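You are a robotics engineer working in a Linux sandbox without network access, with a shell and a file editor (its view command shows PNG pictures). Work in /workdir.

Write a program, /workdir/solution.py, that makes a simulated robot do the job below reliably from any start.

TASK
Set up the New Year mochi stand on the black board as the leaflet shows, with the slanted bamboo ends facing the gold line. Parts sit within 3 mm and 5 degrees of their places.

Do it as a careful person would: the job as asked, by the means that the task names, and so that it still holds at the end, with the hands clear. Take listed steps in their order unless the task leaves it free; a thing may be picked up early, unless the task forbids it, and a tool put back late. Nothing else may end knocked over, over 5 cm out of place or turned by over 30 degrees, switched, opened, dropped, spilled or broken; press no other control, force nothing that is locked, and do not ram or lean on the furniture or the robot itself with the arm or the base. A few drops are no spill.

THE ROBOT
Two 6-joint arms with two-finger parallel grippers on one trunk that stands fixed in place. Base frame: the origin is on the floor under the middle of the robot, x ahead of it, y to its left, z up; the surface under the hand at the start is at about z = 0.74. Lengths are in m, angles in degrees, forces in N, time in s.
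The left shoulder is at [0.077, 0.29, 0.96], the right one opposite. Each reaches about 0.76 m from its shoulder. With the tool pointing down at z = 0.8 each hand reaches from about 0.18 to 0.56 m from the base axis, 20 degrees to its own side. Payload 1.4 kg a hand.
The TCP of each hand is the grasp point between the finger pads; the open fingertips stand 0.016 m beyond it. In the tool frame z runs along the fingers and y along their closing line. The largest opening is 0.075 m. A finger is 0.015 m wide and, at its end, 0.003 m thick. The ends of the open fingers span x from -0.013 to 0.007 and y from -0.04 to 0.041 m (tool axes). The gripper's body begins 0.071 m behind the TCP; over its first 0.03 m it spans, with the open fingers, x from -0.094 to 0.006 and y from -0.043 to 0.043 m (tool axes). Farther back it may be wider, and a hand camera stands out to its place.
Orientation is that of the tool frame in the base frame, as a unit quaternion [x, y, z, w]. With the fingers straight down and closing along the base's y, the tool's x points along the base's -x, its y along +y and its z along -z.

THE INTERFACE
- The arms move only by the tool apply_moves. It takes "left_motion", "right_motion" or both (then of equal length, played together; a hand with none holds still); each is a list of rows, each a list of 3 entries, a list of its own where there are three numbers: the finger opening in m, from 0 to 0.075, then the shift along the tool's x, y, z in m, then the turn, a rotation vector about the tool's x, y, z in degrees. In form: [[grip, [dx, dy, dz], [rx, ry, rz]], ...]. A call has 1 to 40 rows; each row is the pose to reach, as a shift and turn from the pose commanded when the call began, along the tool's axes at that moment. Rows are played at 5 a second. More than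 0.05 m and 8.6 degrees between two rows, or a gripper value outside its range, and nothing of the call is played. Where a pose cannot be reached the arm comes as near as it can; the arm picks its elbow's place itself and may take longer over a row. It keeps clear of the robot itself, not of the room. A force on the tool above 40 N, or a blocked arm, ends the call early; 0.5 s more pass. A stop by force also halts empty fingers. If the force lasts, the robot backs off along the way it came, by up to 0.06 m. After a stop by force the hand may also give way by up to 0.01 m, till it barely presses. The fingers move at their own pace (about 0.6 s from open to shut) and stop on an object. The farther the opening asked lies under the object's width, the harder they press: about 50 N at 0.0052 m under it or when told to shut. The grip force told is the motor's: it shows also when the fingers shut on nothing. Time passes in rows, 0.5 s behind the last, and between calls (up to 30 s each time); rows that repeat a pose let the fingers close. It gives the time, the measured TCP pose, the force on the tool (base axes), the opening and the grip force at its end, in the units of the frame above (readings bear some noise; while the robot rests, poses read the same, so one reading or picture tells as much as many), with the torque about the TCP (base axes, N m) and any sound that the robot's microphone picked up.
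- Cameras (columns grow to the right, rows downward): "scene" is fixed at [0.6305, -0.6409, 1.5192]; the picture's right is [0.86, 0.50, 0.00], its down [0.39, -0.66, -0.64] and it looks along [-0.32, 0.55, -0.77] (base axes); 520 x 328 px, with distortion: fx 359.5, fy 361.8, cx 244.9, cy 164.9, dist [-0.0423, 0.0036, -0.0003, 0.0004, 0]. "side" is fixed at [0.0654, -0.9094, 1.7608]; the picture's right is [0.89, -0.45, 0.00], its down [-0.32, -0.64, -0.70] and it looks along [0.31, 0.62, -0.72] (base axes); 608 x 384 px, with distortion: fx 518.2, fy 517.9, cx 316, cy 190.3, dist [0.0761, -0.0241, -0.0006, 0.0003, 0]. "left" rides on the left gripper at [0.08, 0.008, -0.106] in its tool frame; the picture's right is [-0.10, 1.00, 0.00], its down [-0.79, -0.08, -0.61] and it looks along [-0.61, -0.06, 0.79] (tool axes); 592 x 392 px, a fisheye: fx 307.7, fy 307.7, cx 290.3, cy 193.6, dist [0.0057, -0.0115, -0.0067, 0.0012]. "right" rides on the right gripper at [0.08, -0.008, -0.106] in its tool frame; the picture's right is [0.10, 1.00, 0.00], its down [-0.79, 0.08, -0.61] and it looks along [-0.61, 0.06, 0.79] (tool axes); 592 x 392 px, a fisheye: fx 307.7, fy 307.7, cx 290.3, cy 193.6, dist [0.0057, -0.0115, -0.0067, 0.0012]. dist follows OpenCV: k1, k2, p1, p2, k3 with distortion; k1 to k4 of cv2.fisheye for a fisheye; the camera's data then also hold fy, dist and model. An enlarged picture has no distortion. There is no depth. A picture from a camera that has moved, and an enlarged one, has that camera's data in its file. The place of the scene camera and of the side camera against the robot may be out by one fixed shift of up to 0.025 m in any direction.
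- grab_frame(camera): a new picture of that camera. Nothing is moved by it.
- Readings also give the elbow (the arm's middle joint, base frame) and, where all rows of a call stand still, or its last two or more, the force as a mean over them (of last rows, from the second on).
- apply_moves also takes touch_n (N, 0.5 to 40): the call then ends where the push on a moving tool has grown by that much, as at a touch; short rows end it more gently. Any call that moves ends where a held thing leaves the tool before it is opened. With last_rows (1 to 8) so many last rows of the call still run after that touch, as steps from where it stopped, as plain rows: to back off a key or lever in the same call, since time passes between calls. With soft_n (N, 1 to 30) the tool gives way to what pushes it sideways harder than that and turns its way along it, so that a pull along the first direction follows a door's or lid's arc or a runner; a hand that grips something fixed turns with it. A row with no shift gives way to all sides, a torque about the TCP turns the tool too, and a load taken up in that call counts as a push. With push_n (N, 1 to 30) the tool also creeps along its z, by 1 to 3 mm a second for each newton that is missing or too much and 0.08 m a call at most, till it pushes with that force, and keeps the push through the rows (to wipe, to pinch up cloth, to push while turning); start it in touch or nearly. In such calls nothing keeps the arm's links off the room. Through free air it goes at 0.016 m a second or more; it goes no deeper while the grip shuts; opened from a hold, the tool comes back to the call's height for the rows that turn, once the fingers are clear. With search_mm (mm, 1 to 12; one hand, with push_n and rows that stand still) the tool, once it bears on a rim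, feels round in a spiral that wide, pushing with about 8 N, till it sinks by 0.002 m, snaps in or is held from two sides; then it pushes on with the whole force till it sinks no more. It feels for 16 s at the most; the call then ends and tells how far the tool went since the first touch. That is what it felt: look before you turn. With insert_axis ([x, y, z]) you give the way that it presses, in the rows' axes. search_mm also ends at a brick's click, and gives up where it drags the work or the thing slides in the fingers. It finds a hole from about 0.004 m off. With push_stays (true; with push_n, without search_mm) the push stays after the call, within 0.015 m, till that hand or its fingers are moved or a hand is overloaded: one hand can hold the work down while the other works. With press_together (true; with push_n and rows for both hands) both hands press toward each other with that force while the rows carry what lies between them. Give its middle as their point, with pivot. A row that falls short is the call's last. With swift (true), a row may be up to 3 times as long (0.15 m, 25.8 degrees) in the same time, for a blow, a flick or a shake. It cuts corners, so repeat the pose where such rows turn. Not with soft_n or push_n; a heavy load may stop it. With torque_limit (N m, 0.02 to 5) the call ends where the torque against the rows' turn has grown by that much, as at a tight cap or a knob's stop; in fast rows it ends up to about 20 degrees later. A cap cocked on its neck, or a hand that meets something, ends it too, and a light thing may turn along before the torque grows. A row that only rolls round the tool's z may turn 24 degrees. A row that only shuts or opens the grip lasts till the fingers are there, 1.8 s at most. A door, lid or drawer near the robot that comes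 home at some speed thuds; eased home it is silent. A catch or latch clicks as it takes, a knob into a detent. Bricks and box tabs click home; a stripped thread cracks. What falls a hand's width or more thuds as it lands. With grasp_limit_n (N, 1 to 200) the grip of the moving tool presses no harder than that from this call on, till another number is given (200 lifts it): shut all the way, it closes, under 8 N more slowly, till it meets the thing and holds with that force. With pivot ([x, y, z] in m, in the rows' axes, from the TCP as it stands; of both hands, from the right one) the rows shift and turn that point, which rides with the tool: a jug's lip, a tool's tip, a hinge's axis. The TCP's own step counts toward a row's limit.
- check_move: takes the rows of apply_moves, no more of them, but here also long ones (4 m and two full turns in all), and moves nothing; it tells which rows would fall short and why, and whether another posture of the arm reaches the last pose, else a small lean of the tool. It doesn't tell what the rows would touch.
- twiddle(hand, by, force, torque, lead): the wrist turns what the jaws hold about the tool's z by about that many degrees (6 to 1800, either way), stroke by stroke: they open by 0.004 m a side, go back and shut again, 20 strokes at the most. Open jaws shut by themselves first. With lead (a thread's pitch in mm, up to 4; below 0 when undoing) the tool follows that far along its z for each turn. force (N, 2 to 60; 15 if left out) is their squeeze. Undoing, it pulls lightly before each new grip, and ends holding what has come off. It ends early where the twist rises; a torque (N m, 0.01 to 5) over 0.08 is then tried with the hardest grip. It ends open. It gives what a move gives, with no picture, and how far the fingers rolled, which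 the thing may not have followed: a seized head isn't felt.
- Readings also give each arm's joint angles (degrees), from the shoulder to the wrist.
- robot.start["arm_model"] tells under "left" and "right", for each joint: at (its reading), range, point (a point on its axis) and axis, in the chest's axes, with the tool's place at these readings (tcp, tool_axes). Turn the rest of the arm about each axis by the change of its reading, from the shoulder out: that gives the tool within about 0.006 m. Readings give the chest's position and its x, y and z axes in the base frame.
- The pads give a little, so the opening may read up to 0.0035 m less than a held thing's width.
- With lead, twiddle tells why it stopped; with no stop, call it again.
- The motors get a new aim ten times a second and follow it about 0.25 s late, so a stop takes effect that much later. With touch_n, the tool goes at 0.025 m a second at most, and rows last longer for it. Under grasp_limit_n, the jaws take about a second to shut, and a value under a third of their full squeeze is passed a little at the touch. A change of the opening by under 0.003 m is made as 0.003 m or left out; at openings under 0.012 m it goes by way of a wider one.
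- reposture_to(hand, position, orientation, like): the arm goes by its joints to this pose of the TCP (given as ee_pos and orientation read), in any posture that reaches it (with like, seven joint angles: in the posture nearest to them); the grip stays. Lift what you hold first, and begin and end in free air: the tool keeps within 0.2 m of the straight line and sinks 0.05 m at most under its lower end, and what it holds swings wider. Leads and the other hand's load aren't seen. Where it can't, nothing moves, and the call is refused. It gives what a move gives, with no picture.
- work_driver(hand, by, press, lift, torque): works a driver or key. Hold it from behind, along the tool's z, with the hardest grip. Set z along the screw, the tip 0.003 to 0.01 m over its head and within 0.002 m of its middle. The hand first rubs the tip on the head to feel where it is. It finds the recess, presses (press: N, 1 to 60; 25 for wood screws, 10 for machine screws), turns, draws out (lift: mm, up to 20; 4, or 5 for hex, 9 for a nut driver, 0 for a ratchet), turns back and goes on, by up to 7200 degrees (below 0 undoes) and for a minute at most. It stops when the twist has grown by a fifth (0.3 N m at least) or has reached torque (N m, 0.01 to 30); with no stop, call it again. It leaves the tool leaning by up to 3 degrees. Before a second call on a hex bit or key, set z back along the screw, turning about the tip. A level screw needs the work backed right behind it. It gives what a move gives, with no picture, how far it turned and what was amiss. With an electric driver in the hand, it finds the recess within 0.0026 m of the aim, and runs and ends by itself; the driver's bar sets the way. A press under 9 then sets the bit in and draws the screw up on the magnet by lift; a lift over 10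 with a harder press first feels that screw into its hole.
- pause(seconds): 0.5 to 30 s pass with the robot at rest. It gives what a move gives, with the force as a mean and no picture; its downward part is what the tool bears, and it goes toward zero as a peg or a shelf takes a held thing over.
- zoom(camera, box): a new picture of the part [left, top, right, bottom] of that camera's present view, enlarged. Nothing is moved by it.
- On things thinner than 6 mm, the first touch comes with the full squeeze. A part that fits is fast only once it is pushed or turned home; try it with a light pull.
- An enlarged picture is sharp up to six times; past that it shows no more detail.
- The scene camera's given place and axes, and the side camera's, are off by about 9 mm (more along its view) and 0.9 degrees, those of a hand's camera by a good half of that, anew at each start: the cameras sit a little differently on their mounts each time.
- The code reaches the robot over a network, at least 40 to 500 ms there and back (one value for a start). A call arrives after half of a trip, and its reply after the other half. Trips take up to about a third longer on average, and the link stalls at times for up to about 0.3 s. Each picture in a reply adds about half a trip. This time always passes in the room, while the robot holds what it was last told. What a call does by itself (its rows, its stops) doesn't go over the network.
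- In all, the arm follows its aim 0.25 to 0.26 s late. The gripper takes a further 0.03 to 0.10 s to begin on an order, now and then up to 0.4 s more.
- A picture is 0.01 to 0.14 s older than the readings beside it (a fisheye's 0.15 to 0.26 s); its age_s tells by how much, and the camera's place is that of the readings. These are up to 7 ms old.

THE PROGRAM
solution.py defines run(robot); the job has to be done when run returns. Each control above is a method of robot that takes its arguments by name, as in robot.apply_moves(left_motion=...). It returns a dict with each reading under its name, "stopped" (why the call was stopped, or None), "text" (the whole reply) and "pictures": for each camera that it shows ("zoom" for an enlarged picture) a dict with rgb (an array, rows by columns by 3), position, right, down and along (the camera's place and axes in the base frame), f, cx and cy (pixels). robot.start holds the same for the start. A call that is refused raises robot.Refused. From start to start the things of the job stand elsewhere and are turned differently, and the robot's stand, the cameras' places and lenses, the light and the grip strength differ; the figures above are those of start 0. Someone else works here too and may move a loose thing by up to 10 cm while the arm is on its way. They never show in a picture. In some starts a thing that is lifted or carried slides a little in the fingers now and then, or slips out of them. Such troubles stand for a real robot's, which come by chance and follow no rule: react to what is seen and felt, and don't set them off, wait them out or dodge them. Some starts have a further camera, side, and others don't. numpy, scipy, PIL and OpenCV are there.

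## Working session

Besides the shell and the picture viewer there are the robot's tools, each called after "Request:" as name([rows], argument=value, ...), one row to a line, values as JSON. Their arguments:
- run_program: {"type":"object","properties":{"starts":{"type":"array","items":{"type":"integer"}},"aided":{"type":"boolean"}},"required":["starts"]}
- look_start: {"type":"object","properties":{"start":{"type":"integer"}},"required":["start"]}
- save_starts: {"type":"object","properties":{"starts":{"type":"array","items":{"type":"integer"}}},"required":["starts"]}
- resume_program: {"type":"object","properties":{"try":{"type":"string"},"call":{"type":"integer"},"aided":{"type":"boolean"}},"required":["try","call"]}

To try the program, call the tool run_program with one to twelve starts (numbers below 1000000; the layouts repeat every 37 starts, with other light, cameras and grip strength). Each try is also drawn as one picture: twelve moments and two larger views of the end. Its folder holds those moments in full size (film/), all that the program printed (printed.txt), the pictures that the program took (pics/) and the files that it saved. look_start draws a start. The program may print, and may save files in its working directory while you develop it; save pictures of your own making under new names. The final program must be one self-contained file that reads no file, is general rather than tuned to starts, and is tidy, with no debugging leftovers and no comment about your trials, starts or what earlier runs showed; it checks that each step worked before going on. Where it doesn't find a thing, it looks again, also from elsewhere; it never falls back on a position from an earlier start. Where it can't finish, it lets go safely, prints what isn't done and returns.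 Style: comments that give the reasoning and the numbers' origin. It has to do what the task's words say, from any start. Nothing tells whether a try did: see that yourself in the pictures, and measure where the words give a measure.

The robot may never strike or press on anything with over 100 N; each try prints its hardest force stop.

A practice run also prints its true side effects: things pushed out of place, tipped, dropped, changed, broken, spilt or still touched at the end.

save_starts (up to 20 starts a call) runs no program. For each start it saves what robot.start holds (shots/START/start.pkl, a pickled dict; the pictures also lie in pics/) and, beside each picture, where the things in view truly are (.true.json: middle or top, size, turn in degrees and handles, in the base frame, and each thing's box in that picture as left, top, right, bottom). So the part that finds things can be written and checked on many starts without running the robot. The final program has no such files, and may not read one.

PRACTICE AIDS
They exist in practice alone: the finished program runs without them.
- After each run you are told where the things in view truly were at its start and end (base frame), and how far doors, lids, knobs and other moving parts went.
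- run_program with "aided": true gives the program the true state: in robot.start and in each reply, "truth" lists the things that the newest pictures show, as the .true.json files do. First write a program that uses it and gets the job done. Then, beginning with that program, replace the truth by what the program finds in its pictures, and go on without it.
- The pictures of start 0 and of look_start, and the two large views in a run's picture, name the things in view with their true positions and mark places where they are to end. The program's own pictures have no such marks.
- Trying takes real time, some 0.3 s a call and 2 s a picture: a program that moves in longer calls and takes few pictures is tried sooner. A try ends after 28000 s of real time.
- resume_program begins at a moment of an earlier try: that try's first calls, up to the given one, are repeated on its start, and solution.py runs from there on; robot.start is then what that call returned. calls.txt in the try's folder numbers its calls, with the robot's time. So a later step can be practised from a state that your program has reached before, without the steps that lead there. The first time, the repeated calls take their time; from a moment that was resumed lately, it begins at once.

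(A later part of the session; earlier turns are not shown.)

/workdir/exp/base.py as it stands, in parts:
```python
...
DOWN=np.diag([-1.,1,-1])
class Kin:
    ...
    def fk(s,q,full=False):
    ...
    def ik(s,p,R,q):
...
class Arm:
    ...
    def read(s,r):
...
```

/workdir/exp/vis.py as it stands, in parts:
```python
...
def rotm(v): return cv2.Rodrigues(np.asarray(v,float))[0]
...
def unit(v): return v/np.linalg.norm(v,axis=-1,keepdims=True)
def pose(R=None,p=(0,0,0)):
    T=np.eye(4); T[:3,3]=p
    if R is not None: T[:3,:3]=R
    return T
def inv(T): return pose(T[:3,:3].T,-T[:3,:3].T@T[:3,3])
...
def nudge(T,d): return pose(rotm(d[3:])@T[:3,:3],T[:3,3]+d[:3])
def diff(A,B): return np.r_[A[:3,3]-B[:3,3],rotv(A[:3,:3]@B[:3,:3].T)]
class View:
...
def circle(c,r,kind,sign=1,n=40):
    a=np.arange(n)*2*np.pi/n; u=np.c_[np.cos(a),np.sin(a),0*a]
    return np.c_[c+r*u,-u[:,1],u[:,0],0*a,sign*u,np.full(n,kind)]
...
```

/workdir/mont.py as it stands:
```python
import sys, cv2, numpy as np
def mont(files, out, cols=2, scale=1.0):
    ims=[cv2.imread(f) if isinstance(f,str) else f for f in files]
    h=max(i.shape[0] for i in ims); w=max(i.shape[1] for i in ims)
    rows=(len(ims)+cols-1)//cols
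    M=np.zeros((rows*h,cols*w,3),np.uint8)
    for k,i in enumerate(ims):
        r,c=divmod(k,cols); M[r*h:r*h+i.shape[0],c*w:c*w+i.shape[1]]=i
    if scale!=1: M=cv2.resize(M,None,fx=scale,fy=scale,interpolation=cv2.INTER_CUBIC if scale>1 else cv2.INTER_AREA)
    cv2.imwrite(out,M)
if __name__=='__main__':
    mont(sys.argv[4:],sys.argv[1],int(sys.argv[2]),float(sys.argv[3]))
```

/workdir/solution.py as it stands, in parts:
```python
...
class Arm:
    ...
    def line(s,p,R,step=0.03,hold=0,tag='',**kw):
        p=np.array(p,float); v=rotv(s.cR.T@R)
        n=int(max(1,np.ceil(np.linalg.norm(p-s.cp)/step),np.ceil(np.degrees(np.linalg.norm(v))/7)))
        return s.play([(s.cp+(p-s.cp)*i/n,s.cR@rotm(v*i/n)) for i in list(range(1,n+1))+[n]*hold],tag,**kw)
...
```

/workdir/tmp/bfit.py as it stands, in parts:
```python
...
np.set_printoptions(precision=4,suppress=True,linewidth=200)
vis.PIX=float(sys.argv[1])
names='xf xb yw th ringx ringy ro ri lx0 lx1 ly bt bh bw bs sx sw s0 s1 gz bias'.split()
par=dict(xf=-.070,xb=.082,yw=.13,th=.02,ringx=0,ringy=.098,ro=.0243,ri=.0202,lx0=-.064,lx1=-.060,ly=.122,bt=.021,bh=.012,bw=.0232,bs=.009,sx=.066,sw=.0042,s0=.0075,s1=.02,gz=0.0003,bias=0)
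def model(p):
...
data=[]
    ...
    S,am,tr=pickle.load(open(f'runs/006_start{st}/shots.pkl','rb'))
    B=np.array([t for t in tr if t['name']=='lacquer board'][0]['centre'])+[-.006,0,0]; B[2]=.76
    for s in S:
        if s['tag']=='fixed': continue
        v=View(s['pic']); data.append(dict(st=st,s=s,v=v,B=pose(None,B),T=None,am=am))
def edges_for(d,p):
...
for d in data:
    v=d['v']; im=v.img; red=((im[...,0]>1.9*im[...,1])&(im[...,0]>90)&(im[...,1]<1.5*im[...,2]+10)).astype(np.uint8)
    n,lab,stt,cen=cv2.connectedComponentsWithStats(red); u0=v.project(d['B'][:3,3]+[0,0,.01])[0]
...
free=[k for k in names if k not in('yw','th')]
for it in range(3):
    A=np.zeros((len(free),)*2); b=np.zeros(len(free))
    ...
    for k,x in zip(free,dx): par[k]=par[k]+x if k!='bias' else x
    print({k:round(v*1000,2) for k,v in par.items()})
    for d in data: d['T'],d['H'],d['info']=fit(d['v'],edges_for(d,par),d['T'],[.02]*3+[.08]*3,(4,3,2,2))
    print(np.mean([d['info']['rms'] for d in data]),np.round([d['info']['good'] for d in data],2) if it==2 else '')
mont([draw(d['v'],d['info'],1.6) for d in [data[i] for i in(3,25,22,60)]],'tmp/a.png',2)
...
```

View /workdir/tmp/a.png

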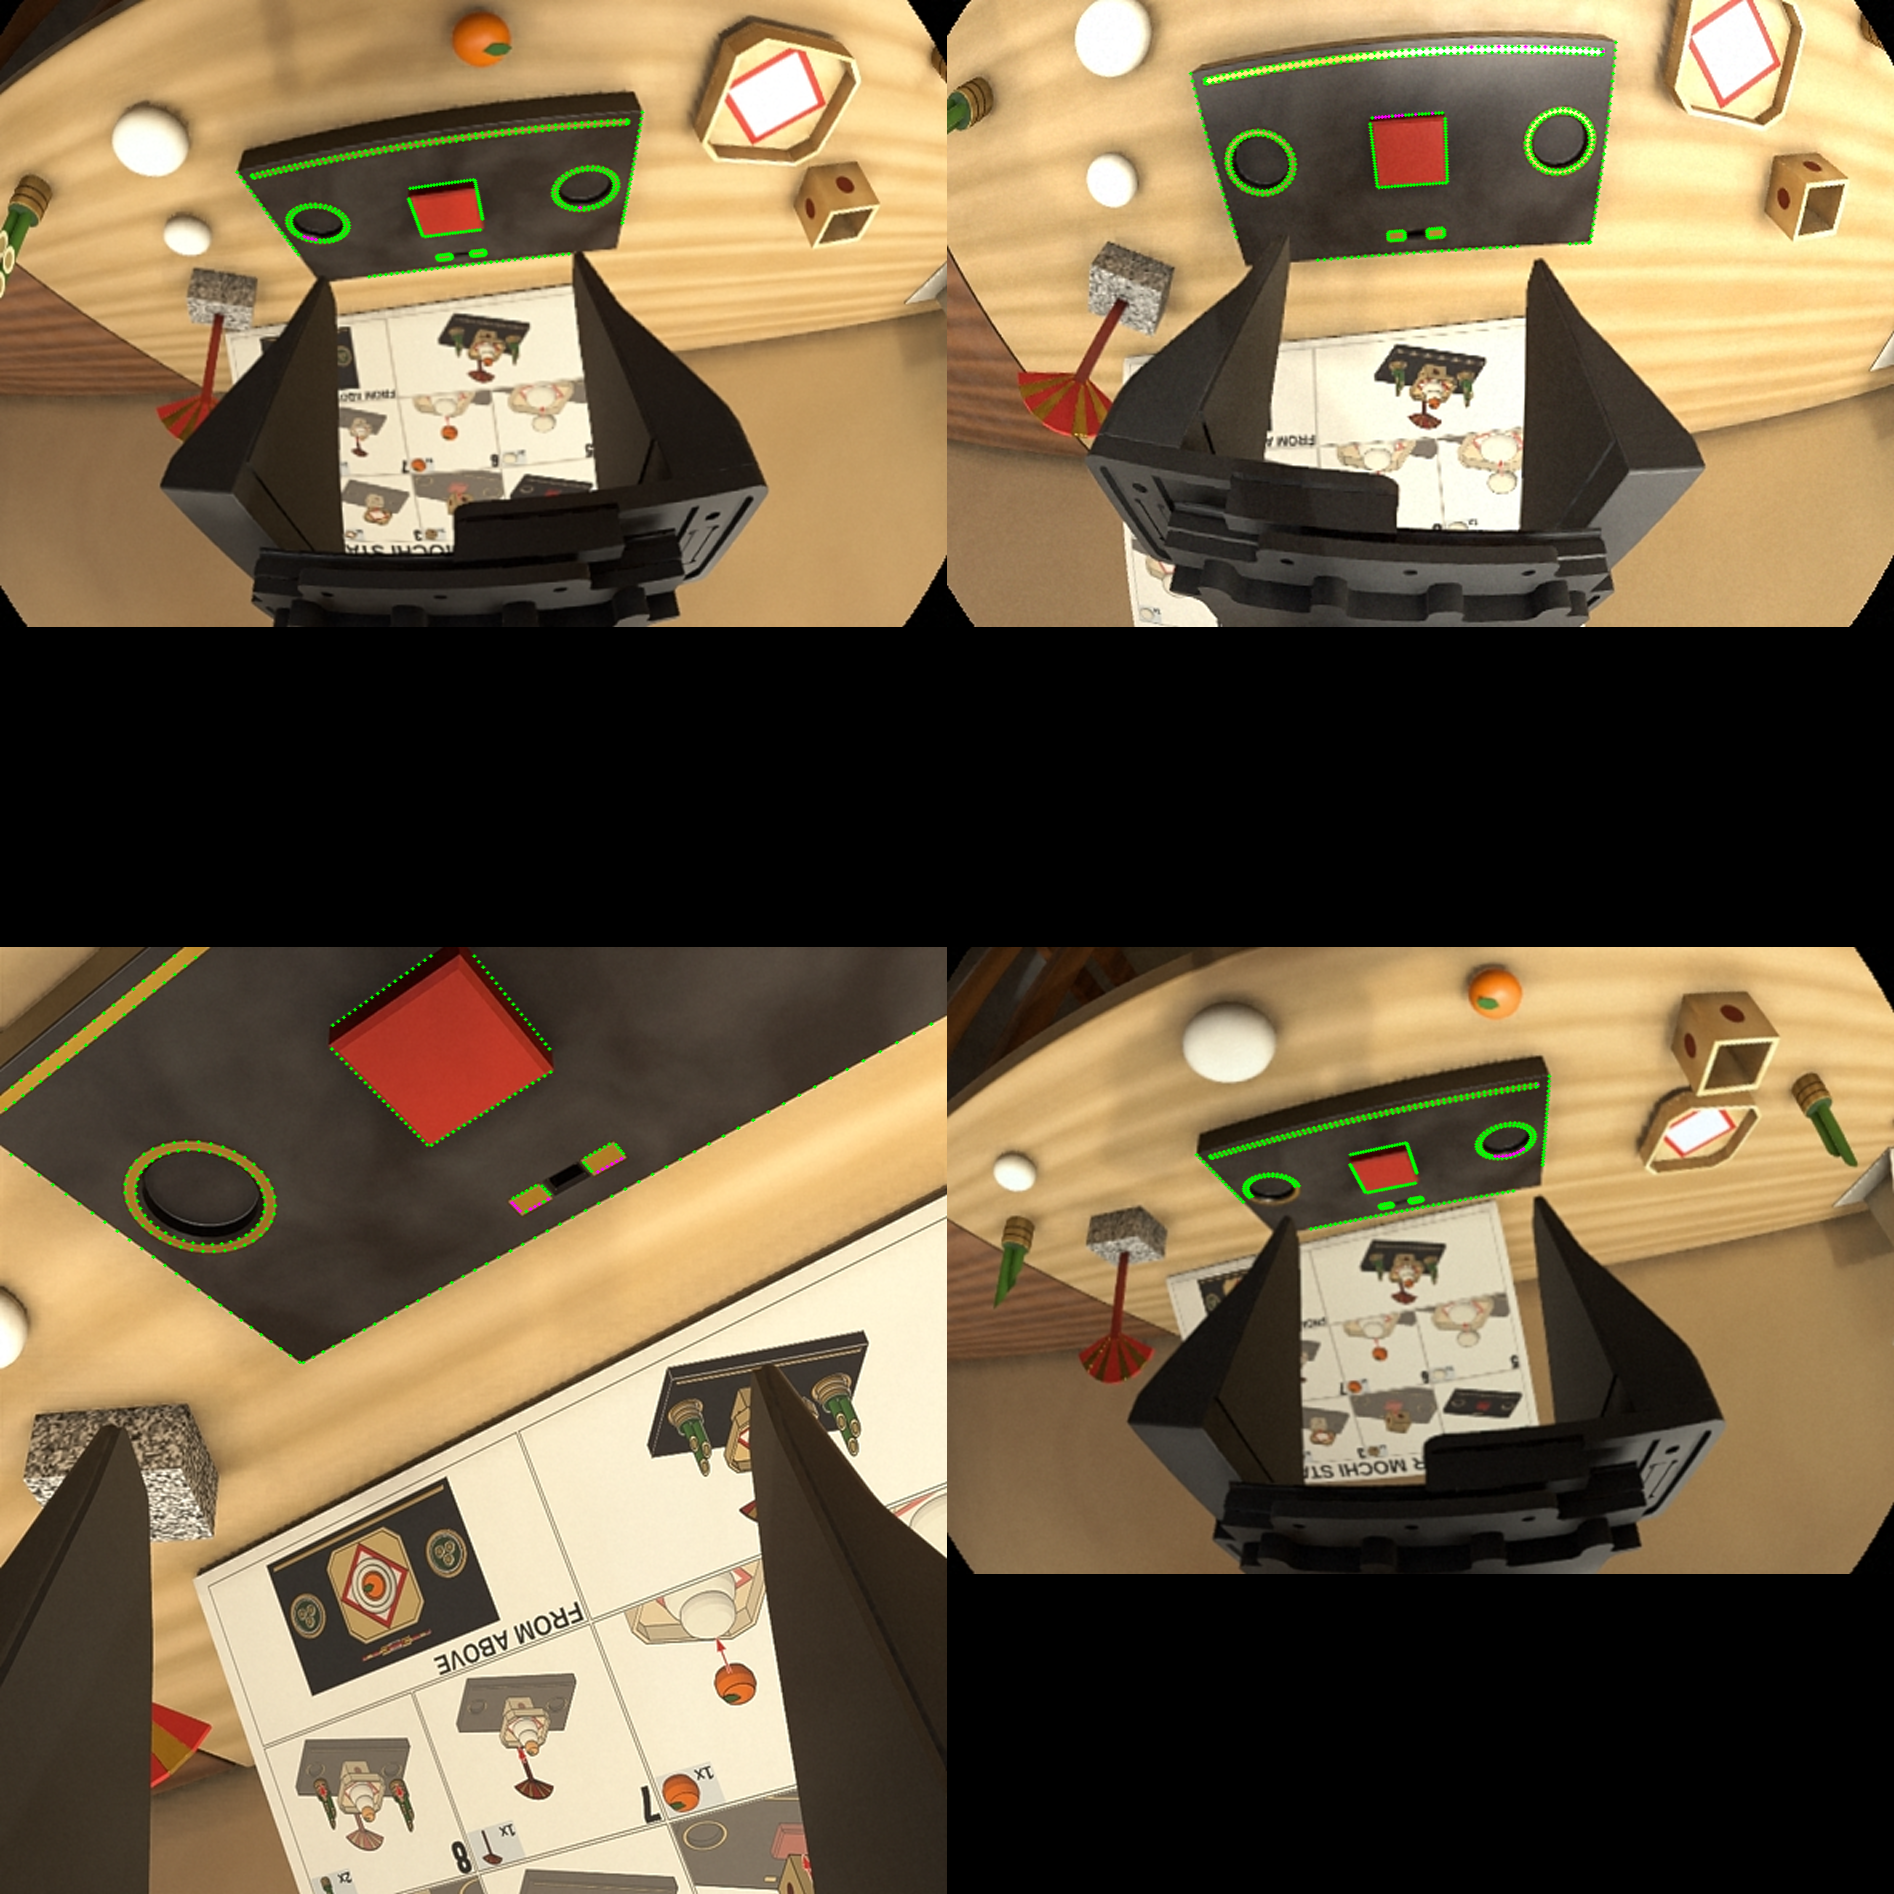

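```bash
cd /workdir; python3 - <<'EOF'
s=open('tmp/bfit.py').read()
s=s.replace("xf=-.070,xb=.082,yw=.13,th=.02,ringx=0,ringy=.098,ro=.0243,ri=.0202,lx0=-.064,lx1=-.060,ly=.122,bt=.021,bh=.012,bw=.0232,bs=.009,sx=.066,sw=.0042,s0=.0075,s1=.02,gz=0.0003","xf=-.070,xb=.082,yw=.13,th=.022,ringx=0,ringy=.098,ro=.024,ri=.020,lx0=-.064,lx1=-.060,ly=.122,bt=.0215,bh=.010,bw=.023,bs=.008,sx=.066,sw=.004,s0=.0075,s1=.02,gz=0.0002")
s=s.replace("B[2]=.76","B[2]=.762").replace("v=View(s['pic']); data","v=View(s['pic']); v.img0=v.img; v.img=(255*(v.img/255)**GAM).astype(np.float32); data").replace("im=v.img;","im=v.img0;").replace("vis.PIX=float(sys.argv[1])","vis.PIX=float(sys.argv[1]); GAM=float(sys.argv[2])").replace("for it in range(3)","for it in range(1)").replace("    for d in data: d['T'],d['H']","    for d in []: d['T'],d['H']").replace("round(v*1000,2)","float(round(v*1000,2))")
s=s.replace("if it==2 else ''","if it==2 else [np.mean([d['info']['rms'] for d in data[i:i+22]]).round(3) for i in range(0,144,24)]")
open('tmp/bfit.py','w').write(s)
EOF
for g in 1.0 1.6 2.2; do python3 tmp/bfit.py 0 $g; done
cat > tmp/cal1.py <<'EOF'
import sys; sys.path.insert(0,'exp')
import pickle
from vis import *
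np.set_printoptions(precision=2,suppress=True,linewidth=200,formatter={'float':lambda x:f'{x:6.2f}'})
D=pickle.load(open('tmp/cal.pkl','rb'))
for d in D[:48]:
    C=d['B']@d['camB']; e=diff(C,d['cam0']); 
    Hs=np.sqrt(np.diag(np.linalg.inv(d['H'])))*0.4
    print(d['side'][0],np.degrees(d['q']).round(0).astype(int),e[:3]*1000,np.degrees(d['R'].T@e[3:]),(d['R'].T@(d['cam0'][:3,3]-d['p']))*1000,np.degrees(Hs[3:]))
EOF
python3 tmp/cal1.py
```

```text
{'xf': -70.06, 'xb': 81.86, 'yw': 130.0, 'th': 22.0, 'ringx': -0.03, 'ringy': 97.99, 'ro': 23.79, 'ri': 20.24, 'lx0': -63.9, 'lx1': -60.05, 'ly': 121.83, 'bt': 21.5, 'bh': 9.72, 'bw': 22.66, 'bs': 8.25, 'sx': 66.06, 'sw': 3.83, 's0': 7.8, 's1': 19.85, 'gz': 0.19, 'bias': 0.26}
0.33022443983300037 [np.float64(0.275), np.float64(0.273), np.float64(0.29), np.float64(0.397), np.float64(0.424), np.float64(0.304)]
{'xf': -70.01, 'xb': 82.11, 'yw': 130.0, 'th': 22.0, 'ringx': 0.07, 'ringy': 97.89, 'ro': 23.82, 'ri': 20.26, 'lx0': -63.8, 'lx1': -59.94, 'ly': 121.72, 'bt': 21.5, 'bh': 9.56, 'bw': 22.62, 'bs': 7.9, 'sx': 66.09, 'sw': 3.84, 's0': 7.87, 's1': 19.86, 'gz': 0.41, 'bias': 0.17}
0.28310299251288296 [np.float64(0.258), np.float64(0.266), np.float64(0.255), np.float64(0.301), np.float64(0.316), np.float64(0.274)]
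{'xf': -69.95, 'xb': 82.2, 'yw': 130.0, 'th': 22.0, 'ringx': 0.17, 'ringy': 97.9, 'ro': 23.82, 'ri': 20.3, 'lx0': -63.69, 'lx1': -59.9, 'ly': 121.7, 'bt': 21.5, 'bh': 9.13, 'bw': 22.52, 'bs': 7.71, 'sx': 66.16, 'sw': 3.78, 's0': 8.0, 's1': 19.82, 'gz': 0.29, 'bias': 0.11}
0.2957958709712002 [np.float64(0.289), np.float64(0.299), np.float64(0.287), np.float64(0.29), np.float64(0.297), np.float64(0.288)]
l [ 34  28  67  69  75 -42] [ -3.91   2.97   2.13] [ -2.36  -0.61  -1.60] [ 79.77   6.94 -106.54] [  0.06   0.12   0.03]
l [ 24  26  83  56  63 -57] [ -3.11   3.39   1.37] [ -2.16  -0.08  -1.11] [ 79.45   6.65 -106.50] [  0.04   0.10   0.02]
l [ 24  45  42  81  62 -69] [ -2.81   3.75   1.95] [ -2.40   0.25  -1.11] [ 79.46   6.73 -106.53] [  0.05   0.11   0.03]
l [ 59  33  75  59 109  51] [ -9.05  -3.42  -5.11] [  0.00  -2.23  -2.31] [ 80.17   7.73 -106.96] [  0.09   0.05   0.09]
l [ 29  20  90  50  72 -39] [ -4.55   2.27   2.26] [ -2.10  -0.63  -1.40] [ 79.61   7.24 -106.78] [  0.05   0.12   0.03]
l [ 46  15 101  37  91   2] [ -8.03  -0.02  -1.35] [ -1.59  -1.89  -1.86] [ 80.05   6.97 -106.86] [  0.07   0.07   0.05]
l [ 48  15 101  36  92   4] [ -8.29  -0.15  -1.64] [ -1.59  -1.82  -1.82] [ 79.86   7.46 -107.18] [  0.07   0.07   0.06]
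l [ 34  41  56  71  72 -59] [ -3.96   2.26   1.88] [ -2.47  -0.08  -1.29] [ 79.26   7.08 -106.55] [  0.04   0.11   0.02]
l [47 44 50 70 93 13] [ -8.92  -1.77  -2.48] [ -1.34  -2.13  -2.06] [ 79.78   7.47 -106.68] [  0.08   0.07   0.05]
l [ 51  43  55  68 100  35] [ -9.06  -3.62  -4.04] [ -0.63  -2.30  -2.23] [ 80.14   7.58 -106.91] [  0.09   0.06   0.06]
l [ 18  20  94  49  59 -56] [ -3.79   4.08   0.77] [ -2.17  -0.27  -0.97] [ 79.44   7.12 -106.38] [  0.04   0.10   0.03]
l [ 68  21  89  54 118  61] [ -9.77  -5.00  -4.77] [  0.23  -2.18  -2.60] [ 80.41   7.52 -106.93] [  0.07   0.05   0.08]
l [ 21  29  68  70  63 -66] [ -3.11   3.68   1.90] [ -2.30   0.02  -1.03] [ 79.17   6.99 -106.37] [  0.04   0.12   0.03]
l [ 30  37  52  76  66 -58] [ -2.42   4.84   1.91] [ -2.37  -0.21  -1.33] [ 79.48   6.86 -106.50] [  0.06   0.13   0.03]
l [ 16  31  77  61  53 -70] [ -2.24   4.23   0.61] [ -1.92   0.28  -0.88] [ 79.47   6.87 -106.33] [  0.04   0.09   0.03]
l [ 18  17 100  45  57 -57] [ -3.00   5.99   0.75] [ -2.33  -0.24  -1.00] [ 79.04   6.68 -106.61] [  0.04   0.10   0.03]
l [ 41  15  84  60  83 -14] [ -7.39   0.48   0.26] [ -2.05  -1.48  -1.77] [ 79.75   6.98 -106.84] [  0.09   0.11   0.05]
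l [ 56  31  62  68 101  31] [ -9.89  -3.27  -3.83] [ -0.66  -2.36  -2.20] [ 80.06   7.33 -106.91] [  0.09   0.06   0.06]
l [ 18  25  84  60  59 -67] [ -2.59   3.94   1.43] [ -2.09   0.17  -0.95] [ 79.25   6.94 -106.73] [  0.04   0.11   0.03]
l [ 50  38  62  60 106  37] [ -9.26  -3.91  -3.59] [ -0.49  -2.37  -2.29] [ 80.04   7.38 -107.01] [  0.08   0.06   0.06]
l [ 33  39  47  82  77 -50] [ -4.51   1.44   1.84] [ -2.40  -0.45  -1.44] [ 79.58   7.18 -106.62] [  0.06   0.13   0.02]
l [47 35 56 71 94 14] [ -9.07  -3.10  -2.47] [ -1.41  -2.04  -2.02] [ 80.14   7.19 -106.95] [  0.09   0.08   0.05]
l [47 35 56 71 94 14] [ -9.69  -3.47  -2.64] [ -1.42  -2.01  -1.99] [ 80.14   7.19 -106.95] [  0.05   0.06   0.04]
l [47 35 56 71 94 14] [ -9.43  -3.17  -2.57] [ -1.41  -2.05  -2.03] [ 80.04   7.12 -106.58] [  0.10   0.08   0.05]
r [ 10  14  82  75  70 -61] [ -3.71  -3.60   3.82] [  0.32  -1.25   0.38] [ 79.60  -7.70 -107.56] [  0.08   0.14   0.04]
r [27 37 62 77 92 36] [ -0.45   1.75   4.51] [ -0.56  -0.06   0.63] [ 79.87  -8.55 -107.44] [  0.10   0.09   0.04]
r [  5   9  97  62  69 -59] [ -2.97  -1.87   3.18] [  0.09  -1.28   0.12] [ 79.96  -7.34 -107.52] [  0.06   0.11   0.03]
r [  0  30  77  75  58 -95] [ -1.58  -3.55   3.00] [  1.10  -1.21  -0.14] [ 79.58  -7.21 -107.44] [  0.04   0.09   0.02]
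r [ 59  29  76  78 124  92] [ -3.27   2.51   2.53] [  0.18   0.94   0.51] [ 79.02  -8.53 -106.99] [  0.08   0.06   0.08]
r [ 19   4 100  63  83 -30] [ -3.50   0.33   4.25] [ -0.30  -0.85   0.30] [ 80.13  -7.64 -107.57] [  0.09   0.11   0.05]
r [35 13 94 59 94 16] [ -3.15  -0.49   4.10] [ -0.75  -0.22   0.46] [ 80.38  -8.14 -107.05] [  0.09   0.06   0.06]
r [ 40 -13 124  45  98  18] [ -4.98  -0.09   3.12] [ -0.62  -0.19   0.34] [ 79.54  -8.06 -107.73] [  0.07   0.05   0.07]
r [ 40  39  57  80 105  78] [ -2.08   0.54   6.75] [ -0.45   1.09   0.13] [ 79.04  -8.55 -107.27] [  0.11   0.10   0.05]
r [ 13  15  80  73  76 -47] [ -2.75   0.19   5.00] [ -0.12  -0.85   0.28] [ 80.16  -7.42 -107.61] [  0.09   0.13   0.04]
r [25 25 72 75 89 -5] [ -2.65   0.42   3.95] [ -0.62  -0.65   0.56] [ 80.21  -8.18 -107.27] [  0.10   0.10   0.04]
r [ 22  27  65  82  83 -54] [ -2.58  -0.93   2.26] [ -0.02  -1.23   0.23] [ 80.13  -7.66 -107.45] [  0.08   0.15   0.03]
r [26 30 69 75 93 45] [ -1.34  -0.71   5.32] [ -0.92   0.17   0.55] [ 79.25  -8.75 -107.08] [  0.11   0.08   0.05]
r [ 10  16  90  63  74 -53] [ -2.39  -1.32   3.73] [ -0.13  -1.05   0.23] [ 79.93  -7.36 -107.49] [  0.06   0.13   0.03]
r [ 27  29  75  72  86 -52] [ -1.39  -2.09   2.16] [ -0.20  -1.26   0.41] [ 80.14  -7.11 -107.46] [  0.07   0.14   0.03]
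r [ 28   3 102  60  92   8] [ -3.62  -0.39   3.19] [ -0.82  -0.53   0.43] [ 79.90  -8.46 -107.52] [  0.10   0.07   0.06]
r [ 41   8 102  56  98  32] [ -3.23   0.22   4.16] [ -0.67   0.05   0.46] [ 79.83  -8.42 -107.39] [  0.09   0.06   0.07]
r [ 39 -18 121  53 101  25] [ -5.83   1.01   3.22] [ -0.85  -0.13   0.17] [ 79.85  -8.54 -107.16] [  0.08   0.06   0.08]
r [ 37  17  73  78 101  41] [ -4.50   0.68   4.09] [ -0.83   0.07   0.16] [ 79.91  -8.44 -107.43] [  0.12   0.08   0.07]
r [28  4 90 72 92  6] [ -4.63   1.80   3.50] [ -0.57  -0.53   0.29] [ 79.73  -8.08 -107.41] [  0.11   0.08   0.06]
r [ 48   9  90  72 101  51] [ -3.91   2.34   3.36] [ -0.38   0.20   0.50] [ 79.87  -8.39 -107.19] [  0.12   0.08   0.09]
r [26 20 85 66 91  4] [ -3.38   2.04   4.52] [ -0.51  -0.41   0.35] [ 79.95  -8.24 -107.45] [  0.11   0.08   0.05]
r [26 20 85 66 91  4] [ -4.01   2.44   4.45] [ -0.35  -0.39   0.47] [ 79.95  -8.24 -107.45] [  0.05   0.04   0.03]
r [26 20 85 65 91  3] [ -3.39   1.44   4.08] [ -0.59  -0.47   0.32] [ 79.83  -8.24 -107.62] [  0.09   0.09   0.04]
```

```bash
cd /workdir; python3 tmp/bfit.py 0 1.8 | tail -1 ; cat > tmp/cal2.py <<'EOF'
import sys; sys.path.insert(0,'exp')
import pickle
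from base import Kin
from vis import *
from scipy.optimize import least_squares
np.set_printoptions(precision=2,suppress=True,linewidth=220,formatter={'float':lambda x:f'{x:6.2f}'})
D=[d for d in pickle.load(open('tmp/cal.pkl','rb')) if d['tag']=='board' and d['good']>0.7]
def tau(k,q):
    p,R,ax,pt=k.fk(q,True)
    m=[(1.5,(pt[1]+pt[2])/2,2),(1.0,(pt[2]+pt[3])/2,3),(0.45,(pt[3]+pt[4])/2,4),(0.4,pt[5],5),(0.8,p+R@[-.038,0,-.10],6)]
    return np.array([sum(ms*np.cross(c-pt[i],[0,0,-9.81])@ax[i] for ms,c,n in m if n>i) for i in range(6)])
def run(opts,verbose=False):
  tot=[]
  for st in(0,2,3):
    for side in('left','right'):
        G=[d for d in D if d['st']==st and d['side']==side]; k=Kin(G[0]['am'][side])
        M=[inv(pose(d['R'],d['p']))@d['cam0'] for d in G]; M0=pose(Rot.from_matrix([m[:3,:3] for m in M]).mean().as_matrix(),np.mean([m[:3,3] for m in M],0))
        if 'ikcam' in opts:
            Q=[k.ik((d['cam0']@inv(M0))[:3,3],(d['cam0']@inv(M0))[:3,:3],d['q'])[0] for d in G]
        else: Q=[d['q'] for d in G]
        TA=[tau(k,q) for q in Q]; Ls=[np.linalg.cholesky(np.linalg.inv(np.linalg.inv(d['H'])*0.4**2+np.diag([1e-4]*3+[4e-4]*3)**2)).T for d in G]
        sig=np.r_[[.03]*6,[.005]*3,[.01]*3,np.array([1e-9,.003,.003,.02,.02,.02])*(1 if 'el' in opts else 1e-9),[.005 if 'bl' in opts else 1e-9]*6,[.005 if 'fr' in opts else 1e-9]*6,[.001]*3,[.003 if 'base' in opts else 1e-9]*3,[.01 if 'gain' in opts else 1e-9]*6,[.002 if 'len' in opts else 1e-9]*3]
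        def pred(x,i):
            d=G[i]; q=Q[i]; t=TA[i]
            qq=q+x[:6]+x[12:18]*t+x[18:24]*np.tanh(t/0.03)+x[24:30]*np.tanh((d['cq']-d['q'])/0.004)+x[36:42]*(q-np.radians([25,25,80,70,90,0]))
            p,R,ax,pt=k.fk(qq,True); p=p+x[42]*unit(pt[2]-pt[1])+x[43]*unit(pt[3]-pt[2])+x[44]*unit(pt[4]-pt[3])
            C=pose(R,p)@nudge(M0,x[6:12]); C=pose(rotm(x[33:36]),k.pt[0])@pose(None,-k.pt[0])@C
            if 'own' in opts: C=pose(C[:3,:3],C[:3,3]+d['cam0'][:3,3]-(pose(*k.fk(q)[::-1])@M0)[:3,3])
            return C
        def errs(x,i):
            d=G[i]; Bw=nudge(d['B'],np.r_[x[30:33],0,0,0]); Tpred=d['cam0']@inv(pred(x,i))@Bw
            return diff(Tpred,d['T'])
        f=lambda y:np.r_[np.concatenate([Ls[i]@errs(y*sig,i) for i in range(len(G))]),y]
        r=least_squares(f,np.zeros(len(sig)),method='lm',max_nfev=200); x=r.x*sig
        E=np.array([errs(x,i) for i in range(len(G))]); tot.append(r.cost*2/len(G))
        if verbose:
            print(st,side,'cost',round(tot[-1],1),'board pos rms',E[:,:3].std(0)*1000,'rot',np.degrees(E[:,3:].std(0)))
            print('   off',np.degrees(x[:6]),'mount',x[6:9]*1000,np.degrees(x[9:12]),'el',np.degrees(x[12:18]))
            print('   bl ',np.degrees(x[18:24]),'fr',np.degrees(x[24:30]),'B',x[30:33]*1000,np.degrees(x[33:36]),'gain',x[36:42]*100,x[42:]*1000)
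  print(opts,np.array(tot))
for o in(['el'],['el','own'],['el','ikcam'],[],['el','bl'],['el','fr'],['el','bl','fr'],['el','bl','fr','base'],['el','bl','fr','gain'],['el','bl','fr','len']): run(o)
run(['el','bl','fr'],True)
EOF
time python3 tmp/cal2.py
```

```text
0.2849226627367438 [np.float64(0.27), np.float64(0.28), np.float64(0.265), np.float64(0.29), np.float64(0.303), np.float64(0.276)]
['el'] [104.89 112.48 125.46 143.91 155.29  85.34]
['el', 'own'] [105.44 113.36 124.84 137.79 154.32  79.53]
['el', 'ikcam'] [ 87.32 100.86 129.98 146.75 141.13  79.57]
[] [110.09 122.29 127.26 149.20 159.51 107.64]
['el', 'bl'] [104.77 104.39 121.42 137.16 142.44  84.26]
['el', 'fr'] [ 48.40  41.07  54.24  31.36  47.13  38.74]
['el', 'bl', 'fr'] [ 47.93  36.33  53.20  30.47  46.92  37.19]
['el', 'bl', 'fr', 'base'] [ 18.16  10.62  17.29  18.53  14.04  21.81]
['el', 'bl', 'fr', 'gain'] [ 46.16  33.65  50.06  28.95  42.70  32.54]
['el', 'bl', 'fr', 'len'] [ 47.08  36.20  51.34  28.19  44.22  34.62]
0 left cost 47.9 board pos rms [  0.40   0.44   0.51] rot [  0.13   0.18   0.07]
   off [  0.17  -0.04   0.34  -1.98   0.98   1.74] mount [  4.67   2.42  -3.90] [ -0.74  -0.24  -0.25] el [  0.00   0.03  -0.03   0.03  -0.52   0.19]
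   bl  [  0.00  -0.00   0.01  -0.05   0.03   0.40] fr [ -0.16  -0.06  -0.04  -0.01  -0.03  -0.06] B [  7.32  -0.22  -1.07] [  0.00   0.00   0.00] gain [  0.00   0.00   0.00   0.00   0.00   0.00] [  0.00   0.00  -0.00]
0 right cost 36.3 board pos rms [  0.29   0.38   0.51] rot [  0.13   0.19   0.10]
   off [ -0.41  -0.47   2.52  -1.05  -1.28  -0.02] mount [  0.14   2.06  -5.77] [  0.42  -0.26  -0.06] el [  0.00   0.02  -0.36   0.48  -0.49  -0.03]
   bl  [  0.00  -0.01   0.07   0.23   0.09  -0.05] fr [ -0.20  -0.05  -0.04  -0.03  -0.09  -0.04] B [  1.32   1.40   1.10] [  0.00   0.00   0.00] gain [ -0.00   0.00   0.00   0.00   0.00   0.00] [  0.00  -0.00   0.00]
2 left cost 53.2 board pos rms [  0.42   0.35   0.66] rot [  0.13   0.23   0.08]
   off [ -0.09   0.24  -0.77   1.83  -0.55  -2.09] mount [  5.88  -1.45  -5.55] [ -0.35  -0.38   0.28] el [  0.00   0.02   0.06   0.11  -0.53  -0.00]
   bl  [  0.00   0.01  -0.02   0.05   0.05  -0.01] fr [ -0.19  -0.08  -0.01  -0.02  -0.12  -0.13] B [ -6.16  -0.78   1.94] [  0.00   0.00   0.00] gain [  0.00   0.00   0.00   0.00   0.00   0.00] [  0.00   0.00  -0.00]
2 right cost 30.5 board pos rms [  0.34   0.43   0.41] rot [  0.10   0.16   0.06]
   off [  0.42  -0.42   0.90  -1.60   1.28   2.67] mount [  2.34  -2.75  -3.94] [ -0.10   0.12   0.37] el [  0.00   0.03  -0.12   0.31  -0.38   0.01]
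   bl  [  0.00  -0.01   0.02  -0.04   0.05   0.03] fr [ -0.20  -0.07  -0.02  -0.02  -0.10  -0.09] B [  6.62   1.16  -0.34] [  0.00   0.00   0.00] gain [ -0.00   0.00   0.00   0.00   0.00   0.00] [ -0.00   0.00   0.00]
3 left cost 46.9 board pos rms [  0.32   0.36   0.50] rot [  0.15   0.20   0.11]
   off [  0.35  -0.11   0.21  -1.14   1.75   1.62] mount [  1.87   3.27   0.38] [ -0.91  -0.20  -0.27] el [  0.00   0.02   0.03   0.04  -0.46  -0.23]
   bl  [  0.00  -0.00   0.01  -0.03   0.01  -0.48] fr [ -0.20  -0.07  -0.03  -0.03  -0.08  -0.13] B [  3.67   0.39  -0.32] [  0.00   0.00   0.00] gain [  0.00  -0.00   0.00   0.00   0.00   0.00] [ -0.00  -0.00  -0.00]
3 right cost 37.2 board pos rms [  0.29   0.33   0.48] rot [  0.08   0.13   0.09]
   off [ -0.36  -0.23  -1.36   2.30  -0.59   0.54] mount [ -5.43   3.51   5.45] [  0.73   0.11  -0.03] el [  0.00   0.05   0.25   0.12  -0.00  -0.00]
   bl  [  0.00  -0.01  -0.04   0.01   0.05  -0.00] fr [ -0.13  -0.06   0.03  -0.03  -0.04  -0.01] B [ -8.42   1.18   0.97] [  0.00   0.00   0.00] gain [  0.00   0.00   0.00   0.00   0.00   0.00] [ -0.00   0.00   0.00]
['el', 'bl', 'fr'] [ 47.93  36.33  53.20  30.47  46.92  37.19]
real	1m45.352s
user	1m44.531s
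sys	0m0.071s
```

```bash
cd /workdir; sed -i '/^for o in(\[/d; s/^run(\[.el.,.bl.,.fr.\],True)/run(sys.argv[1:],True)/' tmp/cal2.py; (python3 tmp/cal2.py el fr base > tmp/o1 &  python3 tmp/cal2.py el bl fr base gain len ikcam > tmp/o2; wait); cat tmp/o1 tmp/o2
```

```text
0 left cost 19.2 board pos rms [  0.31   0.35   0.24] rot [  0.07   0.07   0.05]
   off [  0.24   0.09   1.01  -2.03   0.74   1.97] mount [  5.34   3.53  -3.55] [ -0.40  -0.32  -0.31] el [  0.00   0.03  -0.11   0.09   0.14  -0.12]
   bl  [  0.00   0.00   0.00   0.00   0.00   0.00] fr [ -0.18  -0.07  -0.03  -0.03  -0.05  -0.07] B [  5.53  -0.19   0.03] [  0.17  -0.84  -0.00] gain [  0.00   0.00   0.00   0.00   0.00   0.00] [ -0.00  -0.00   0.00]
0 right cost 14.2 board pos rms [  0.19   0.37   0.28] rot [  0.15   0.08   0.07]
   off [ -0.42  -0.18   0.17  -0.40  -1.49   0.09] mount [  0.30   0.79  -4.86] [  0.07  -0.19  -0.01] el [  0.00   0.04  -0.03   0.33   0.00   0.00]
   bl  [  0.00   0.00   0.00   0.00   0.00   0.00] fr [ -0.20  -0.06  -0.02  -0.04  -0.12  -0.07] B [  1.54   1.77   1.80] [ -0.41  -0.61  -0.00] gain [  0.00   0.00   0.00   0.00   0.00   0.00] [  0.00  -0.00  -0.00]
2 left cost 17.6 board pos rms [  0.26   0.30   0.28] rot [  0.08   0.08   0.05]
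   off [ -0.11   0.82  -1.42   1.90  -0.76  -1.93] mount [  6.25  -0.28  -5.30] [  0.03  -0.32   0.23] el [  0.00   0.02   0.19  -0.09   0.06  -0.23]
   bl  [  0.00   0.00   0.00   0.00   0.00   0.00] fr [ -0.18  -0.08  -0.01  -0.02  -0.11  -0.10] B [ -6.98  -0.45   1.88] [  0.13  -0.95   0.00] gain [  0.00   0.00   0.00   0.00   0.00   0.00] [ -0.00   0.00   0.00]
2 right cost 19.5 board pos rms [  0.29   0.32   0.20] rot [  0.09   0.08   0.08]
   off [  0.50   0.20   0.54  -1.67   1.12   2.88] mount [  1.56  -3.21  -4.67] [ -0.31   0.33   0.41] el [  0.00   0.04  -0.04   0.19   0.09   0.05]
   bl  [  0.00   0.00   0.00   0.00   0.00   0.00] fr [ -0.19  -0.06  -0.02  -0.03  -0.12  -0.10] B [  5.71   1.97   0.69] [ -0.01  -0.90   0.01] gain [  0.00  -0.00   0.00   0.00   0.00   0.00] [  0.00  -0.00   0.00]
3 left cost 14.1 board pos rms [  0.22   0.23   0.24] rot [  0.11   0.07   0.10]
   off [  0.41   0.73  -0.05  -1.23   1.56   1.82] mount [  1.90   4.05   1.11] [ -0.64  -0.12  -0.31] el [  0.00   0.03   0.09   0.04   0.36  -0.21]
   bl  [  0.00   0.00   0.00   0.00   0.00   0.00] fr [ -0.20  -0.07  -0.03  -0.02  -0.09  -0.09] B [  2.62   0.29  -0.95] [ -0.05  -1.10  -0.00] gain [ -0.00  -0.00   0.00   0.00   0.00   0.00] [  0.00   0.00  -0.00]
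3 right cost 22.9 board pos rms [  0.23   0.31   0.31] rot [  0.07   0.10   0.08]
   off [ -0.35   0.00  -0.34   2.16  -0.77   0.65] mount [ -5.13   2.58   5.49] [  0.46   0.11   0.01] el [  0.00   0.05   0.09   0.18   0.31   0.11]
   bl  [  0.00  -0.00   0.00   0.00   0.00   0.00] fr [ -0.12  -0.08   0.00  -0.05  -0.06  -0.00] B [ -8.95   1.31   0.91] [ -0.24  -0.52  -0.00] gain [  0.00   0.00   0.00   0.00   0.00   0.00] [ -0.00  -0.00  -0.00]
['el', 'fr', 'base'] [ 19.18  14.19  17.61  19.47  14.13  22.89]
0 left cost 12.5 board pos rms [  0.27   0.27   0.25] rot [  0.06   0.07   0.04]
   off [  0.25  -1.23   0.68  -1.62   0.71   1.99] mount [  5.04   2.88  -5.55] [ -0.43  -0.34  -0.29] el [  0.00   0.15  -0.11   0.04  -1.60  -0.03]
   bl  [  0.00  -0.03   0.02  -0.04   0.01  -0.07] fr [ -0.16  -0.07  -0.03  -0.02  -0.03  -0.04] B [  3.49   0.50   0.76] [  0.27  -0.71  -0.00] gain [  0.06  -1.00   0.36  -0.16  -1.49  -0.05] [ -1.86  -1.50   1.73]
0 right cost 9.8 board pos rms [  0.20   0.28   0.27] rot [  0.14   0.07   0.07]
   off [ -0.39  -1.07   1.37  -0.67  -1.47   0.10] mount [  0.63   0.75  -5.39] [  0.15  -0.28  -0.01] el [  0.00   0.12  -0.17   0.61   0.10   0.07]
   bl  [  0.00  -0.03   0.04   0.24   0.06   0.14] fr [ -0.18  -0.06  -0.02  -0.03  -0.10  -0.04] B [  0.02   0.75   0.79] [ -0.27  -0.71  -0.00] gain [  0.19  -0.61   0.16  -0.03  -0.23   0.04] [ -0.49  -0.03   1.80]
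2 left cost 9.8 board pos rms [  0.15   0.18   0.21] rot [  0.08   0.07   0.06]
   off [ -0.12   1.33  -2.20   1.66  -0.75  -1.99] mount [  5.70   0.49  -5.24] [  0.07  -0.39   0.22] el [  0.00  -0.01   0.30   0.32  -0.78   0.02]
   bl  [  0.00   0.04  -0.06   0.05   0.02   0.05] fr [ -0.20  -0.09  -0.02  -0.02  -0.13  -0.09] B [ -4.39  -0.92   0.52] [  0.13  -0.96   0.00] gain [ -0.31   0.71   0.27   0.41  -0.88  -0.13] [  0.18  -0.13   1.01]
2 right cost 12.6 board pos rms [  0.27   0.25   0.21] rot [  0.08   0.06   0.08]
   off [  0.32  -0.95   0.31  -1.14   1.10   2.77] mount [  1.19  -3.19  -7.44] [ -0.39   0.24   0.40] el [  0.00   0.15  -0.12   0.20   0.32  -0.02]
   bl  [  0.00  -0.03   0.01  -0.03   0.03  -0.03] fr [ -0.20  -0.06  -0.04  -0.02  -0.11  -0.10] B [  3.58  -0.21   1.41] [ -0.26  -0.57   0.00] gain [  0.43  -0.84   0.99   0.44   0.68   0.19] [ -2.23  -3.69   1.36]
3 left cost 13.3 board pos rms [  0.22   0.23   0.21] rot [  0.10   0.06   0.07]
   off [  0.38  -0.58   0.74  -0.85   1.59   1.78] mount [  1.08   4.65  -0.37] [ -0.61  -0.15  -0.33] el [  0.00   0.11  -0.09   0.05  -1.00  -0.10]
   bl  [  0.00  -0.02   0.02  -0.02  -0.03  -0.21] fr [ -0.19  -0.07  -0.03  -0.03  -0.08  -0.06] B [  2.87   1.11   1.10] [  0.16  -0.76  -0.00] gain [  0.13  -0.92   0.11  -0.27  -0.95  -0.09] [ -0.69  -0.55   0.56]
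3 right cost 15.2 board pos rms [  0.21   0.24   0.29] rot [  0.07   0.10   0.06]
   off [ -0.33   0.27  -0.59   2.09  -0.83   0.60] mount [ -5.84   2.97   4.26] [  0.55   0.08  -0.01] el [  0.00   0.03   0.10   0.17  -0.83   0.03]
   bl  [  0.00   0.01  -0.02   0.04   0.05   0.07] fr [ -0.12  -0.08  -0.01  -0.06  -0.06  -0.03] B [ -6.34   3.01   1.29] [ -0.35  -0.37  -0.00] gain [ -0.76  -0.28  -0.35  -0.19  -0.81  -0.13] [  0.16   1.41   0.28]
['el', 'bl', 'fr', 'base', 'gain', 'len', 'ikcam'] [ 12.51   9.81   9.78  12.62  13.27  15.23]
```

```bash
cd /workdir; ls -l --time-style=full-iso runs/006_start*/shots.pkl runs/006_start*/solution.py | cut -c25-; cat > tmp/fr.py <<'EOF'
import sys; sys.path.insert(0,'exp')
import pickle
from base import Kin,Rx,Ry,Rz,DOWN
from vis import *
import matplotlib; matplotlib.use('Agg'); import matplotlib.pyplot as plt
np.set_printoptions(precision=3,suppress=True,linewidth=220)
exec(open('tmp/cal2.py').read().split('def run')[0].split("D=[d")[0].split("np.set_print")[0]); 
src=open('tmp/cal2.py').read(); exec(src[src.index('def tau'):src.index('def run')])
D=[d for d in pickle.load(open('tmp/cal.pkl','rb')) if d['tag']=='board']
fig,ax=plt.subplots(2,3,figsize=(16,9))
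for j,(st,side) in enumerate([(a,b) for a in(0,2,3) for b in('left','right')]):
    G=[d for d in D if d['st']==st and d['side']==side]; k=Kin(G[0]['am'][side])
    T=np.array([tau(k,d['q']) for d in G]); E=np.degrees([d['cq']-d['q'] for d in G])
    for i in range(6): ax.flat[i].plot(T[:,i] if i in(1,2,3,4) else np.degrees([d['q'][i] for d in G]),E[:,i],'o',ms=4,label=f'{st}{side}'); ax.flat[i].grid(True)
    p,R,a,pt=k.fk(np.radians([0,0,90,90,90,0]),True); print(st,side,p,pt[[0,1,2,3,5]].ravel())
    M=np.array([(d['cam0'][:3,3]-d['p'])-d['R']@[0.08,0.008 if side=='left' else -0.008,-0.106] for d in G]); print('  cam-world',M.mean(0)*1000,M.std(0)*1000)
    print('  fk resid',np.std([k.fk(d['q'])[0]-d['p'] for d in G],0)*1000)
ax.flat[0].legend(); plt.tight_layout(); plt.savefig('tmp/a.png',dpi=80)
EOF
python3 tmp/fr.py
```

```text
 37805735 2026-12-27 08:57:53.125158605 +0000 runs/006_start0/shots.pkl
     6403 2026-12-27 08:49:20.372154397 +0000 runs/006_start0/solution.py
 37806450 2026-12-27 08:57:54.321158655 +0000 runs/006_start2/shots.pkl
     6403 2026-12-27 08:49:16.575930092 +0000 runs/006_start2/solution.py
 37806165 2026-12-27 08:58:00.549158918 +0000 runs/006_start3/shots.pkl
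     6403 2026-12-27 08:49:19.389347834 +0000 runs/006_start3/solution.pyTraceback (most recent call last):
  File "/workdir/tmp/fr.py", line 5, in <module>
    import matplotlib; matplotlib.use('Agg'); import matplotlib.pyplot as plt
    ^^^^^^^^^^^^^^^^^
ModuleNotFoundError: No module named 'matplotlib'
```

```bash
cd /workdir; ls -l --time-style=full-iso runs/00[45]*/log.pkl runs/00[45]*/solution.py | cut -c25-; pip list 2>/dev/null | head -40; python3 - <<'EOF'
s=open('tmp/fr.py').read()
s=s.replace("import matplotlib; matplotlib.use('Agg'); import matplotlib.pyplot as plt","from plot import Plot")
s=s.replace("fig,ax=plt.subplots(2,3,figsize=(16,9))","ax=[Plot(f'J{i+1}') for i in range(6)]")
s=s.replace("ax.flat[i].plot(","ax[i].add(").replace(",'o',ms=4,label=f'{st}{side}'); ax.flat[i].grid(True)",")")
s=s.replace("ax.flat[0].legend(); plt.tight_layout(); plt.savefig('tmp/a.png',dpi=80)","from mont import mont; mont([a.img() for a in ax],'tmp/a.png',3)")
open('tmp/fr.py','w').write(s.replace("sys.path.insert(0,'exp')","sys.path[:0]=['exp','.']"))
EOF
cat > plot.py <<'EOF'
import numpy as np, cv2
COL=[(200,0,0),(0,140,0),(0,0,220),(160,0,160),(0,140,200),(120,120,0),(0,0,0),(120,120,120)]
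class Plot:
    def __init__(s,title='',w=480,h=330): s.t=title; s.d=[]; s.w=w; s.h=h
    def add(s,x,y,line=False): s.d.append((np.asarray(x,float),np.asarray(y,float),line))
    def img(s):
        im=np.full((s.h,s.w,3),255,np.uint8); X=np.concatenate([d[0] for d in s.d]); Y=np.concatenate([d[1] for d in s.d])
        def ax(v):
            a,b=v.min(),v.max(); m=(b-a)*0.04+1e-9; a-=m; b+=m; st=10**np.floor(np.log10((b-a)/4)); st*=[k for k in(1,2,5,10) if (b-a)/st/k<9][0]
            return a,b,np.arange(np.ceil(a/st),np.floor(b/st)+1)*st
        x0,x1,xt=ax(X); y0,y1,yt=ax(Y)
        U=lambda x:int(40+(x-x0)/(x1-x0)*(s.w-45)); V=lambda y:int(s.h-20-(y-y0)/(y1-y0)*(s.h-25))
        for x in xt: cv2.line(im,(U(x),0),(U(x),s.h-20),(220,)*3); cv2.putText(im,f'{x:.4g}',(U(x)-10,s.h-5),0,0.4,(0,0,0))
        for y in yt: cv2.line(im,(40,V(y)),(s.w,V(y)),(220,)*3); cv2.putText(im,f'{y:.4g}',(0,V(y)+4),0,0.4,(0,0,0))
        for k,(x,y,l) in enumerate(s.d):
            P=[(U(a),V(b)) for a,b in zip(x,y)]
            if l: cv2.polylines(im,[np.array(P)],False,COL[k%8],1,cv2.LINE_AA)
            else:
                for p in P: cv2.circle(im,p,2,COL[k%8],-1,cv2.LINE_AA)
        cv2.putText(im,s.t,(45,15),0,0.5,(0,0,0)); return im
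EOF
python3 tmp/fr.py
```

```text
 110460 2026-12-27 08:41:51.399622407 +0000 runs/004_start0/log.pkl
   3916 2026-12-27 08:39:34.148450227 +0000 runs/004_start0/solution.py
  11367 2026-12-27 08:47:32.604408955 +0000 runs/005_start0/log.pkl
   5017 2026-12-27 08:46:45.765170373 +0000 runs/005_start0/solution.py
0 left [0.281 0.3   1.044] [0.06  0.3   0.919 0.08  0.3   0.96  0.08  0.3   1.224 0.325 0.3   1.284 0.325 0.3   1.175]
  cam-world [-0.876 -0.343  0.794] [0.267 0.137 0.148]
  fk resid [0.067 0.063 0.053]
0 right [ 0.281 -0.3    1.044] [ 0.06  -0.3    0.919  0.08  -0.3    0.96   0.08  -0.3    1.224  0.325 -0.3    1.284  0.325 -0.3    1.175]
  cam-world [-0.334 -0.381  1.385] [0.328 0.223 0.175]
  fk resid [0.072 0.04  0.067]
2 left [0.281 0.3   1.044] [0.06  0.3   0.919 0.08  0.3   0.96  0.08  0.3   1.224 0.325 0.3   1.284 0.325 0.3   1.175]
  cam-world [ 0.889 -0.106  0.811] [0.26  0.178 0.217]
  fk resid [0.068 0.052 0.056]
2 right [ 0.281 -0.3    1.044] [ 0.06  -0.3    0.919  0.08  -0.3    0.96   0.08  -0.3    1.224  0.325 -0.3    1.284  0.325 -0.3    1.175]
  cam-world [0.624 1.046 1.422] [0.205 0.166 0.192]
  fk resid [0.067 0.051 0.052]
3 left [0.281 0.3   1.044] [0.06  0.3   0.919 0.08  0.3   0.96  0.08  0.3   1.224 0.325 0.3   1.284 0.325 0.3   1.175]
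  cam-world [ 0.936 -0.235  0.788] [0.351 0.23  0.119]
  fk resid [0.077 0.059 0.057]
3 right [ 0.281 -0.3    1.044] [ 0.06  -0.3    0.919  0.08  -0.3    0.96   0.08  -0.3    1.224  0.325 -0.3    1.284  0.325 -0.3    1.175]
  cam-world [0.483 1.01  1.327] [0.285 0.176 0.159]
  fk resid [0.065 0.051 0.055]
```

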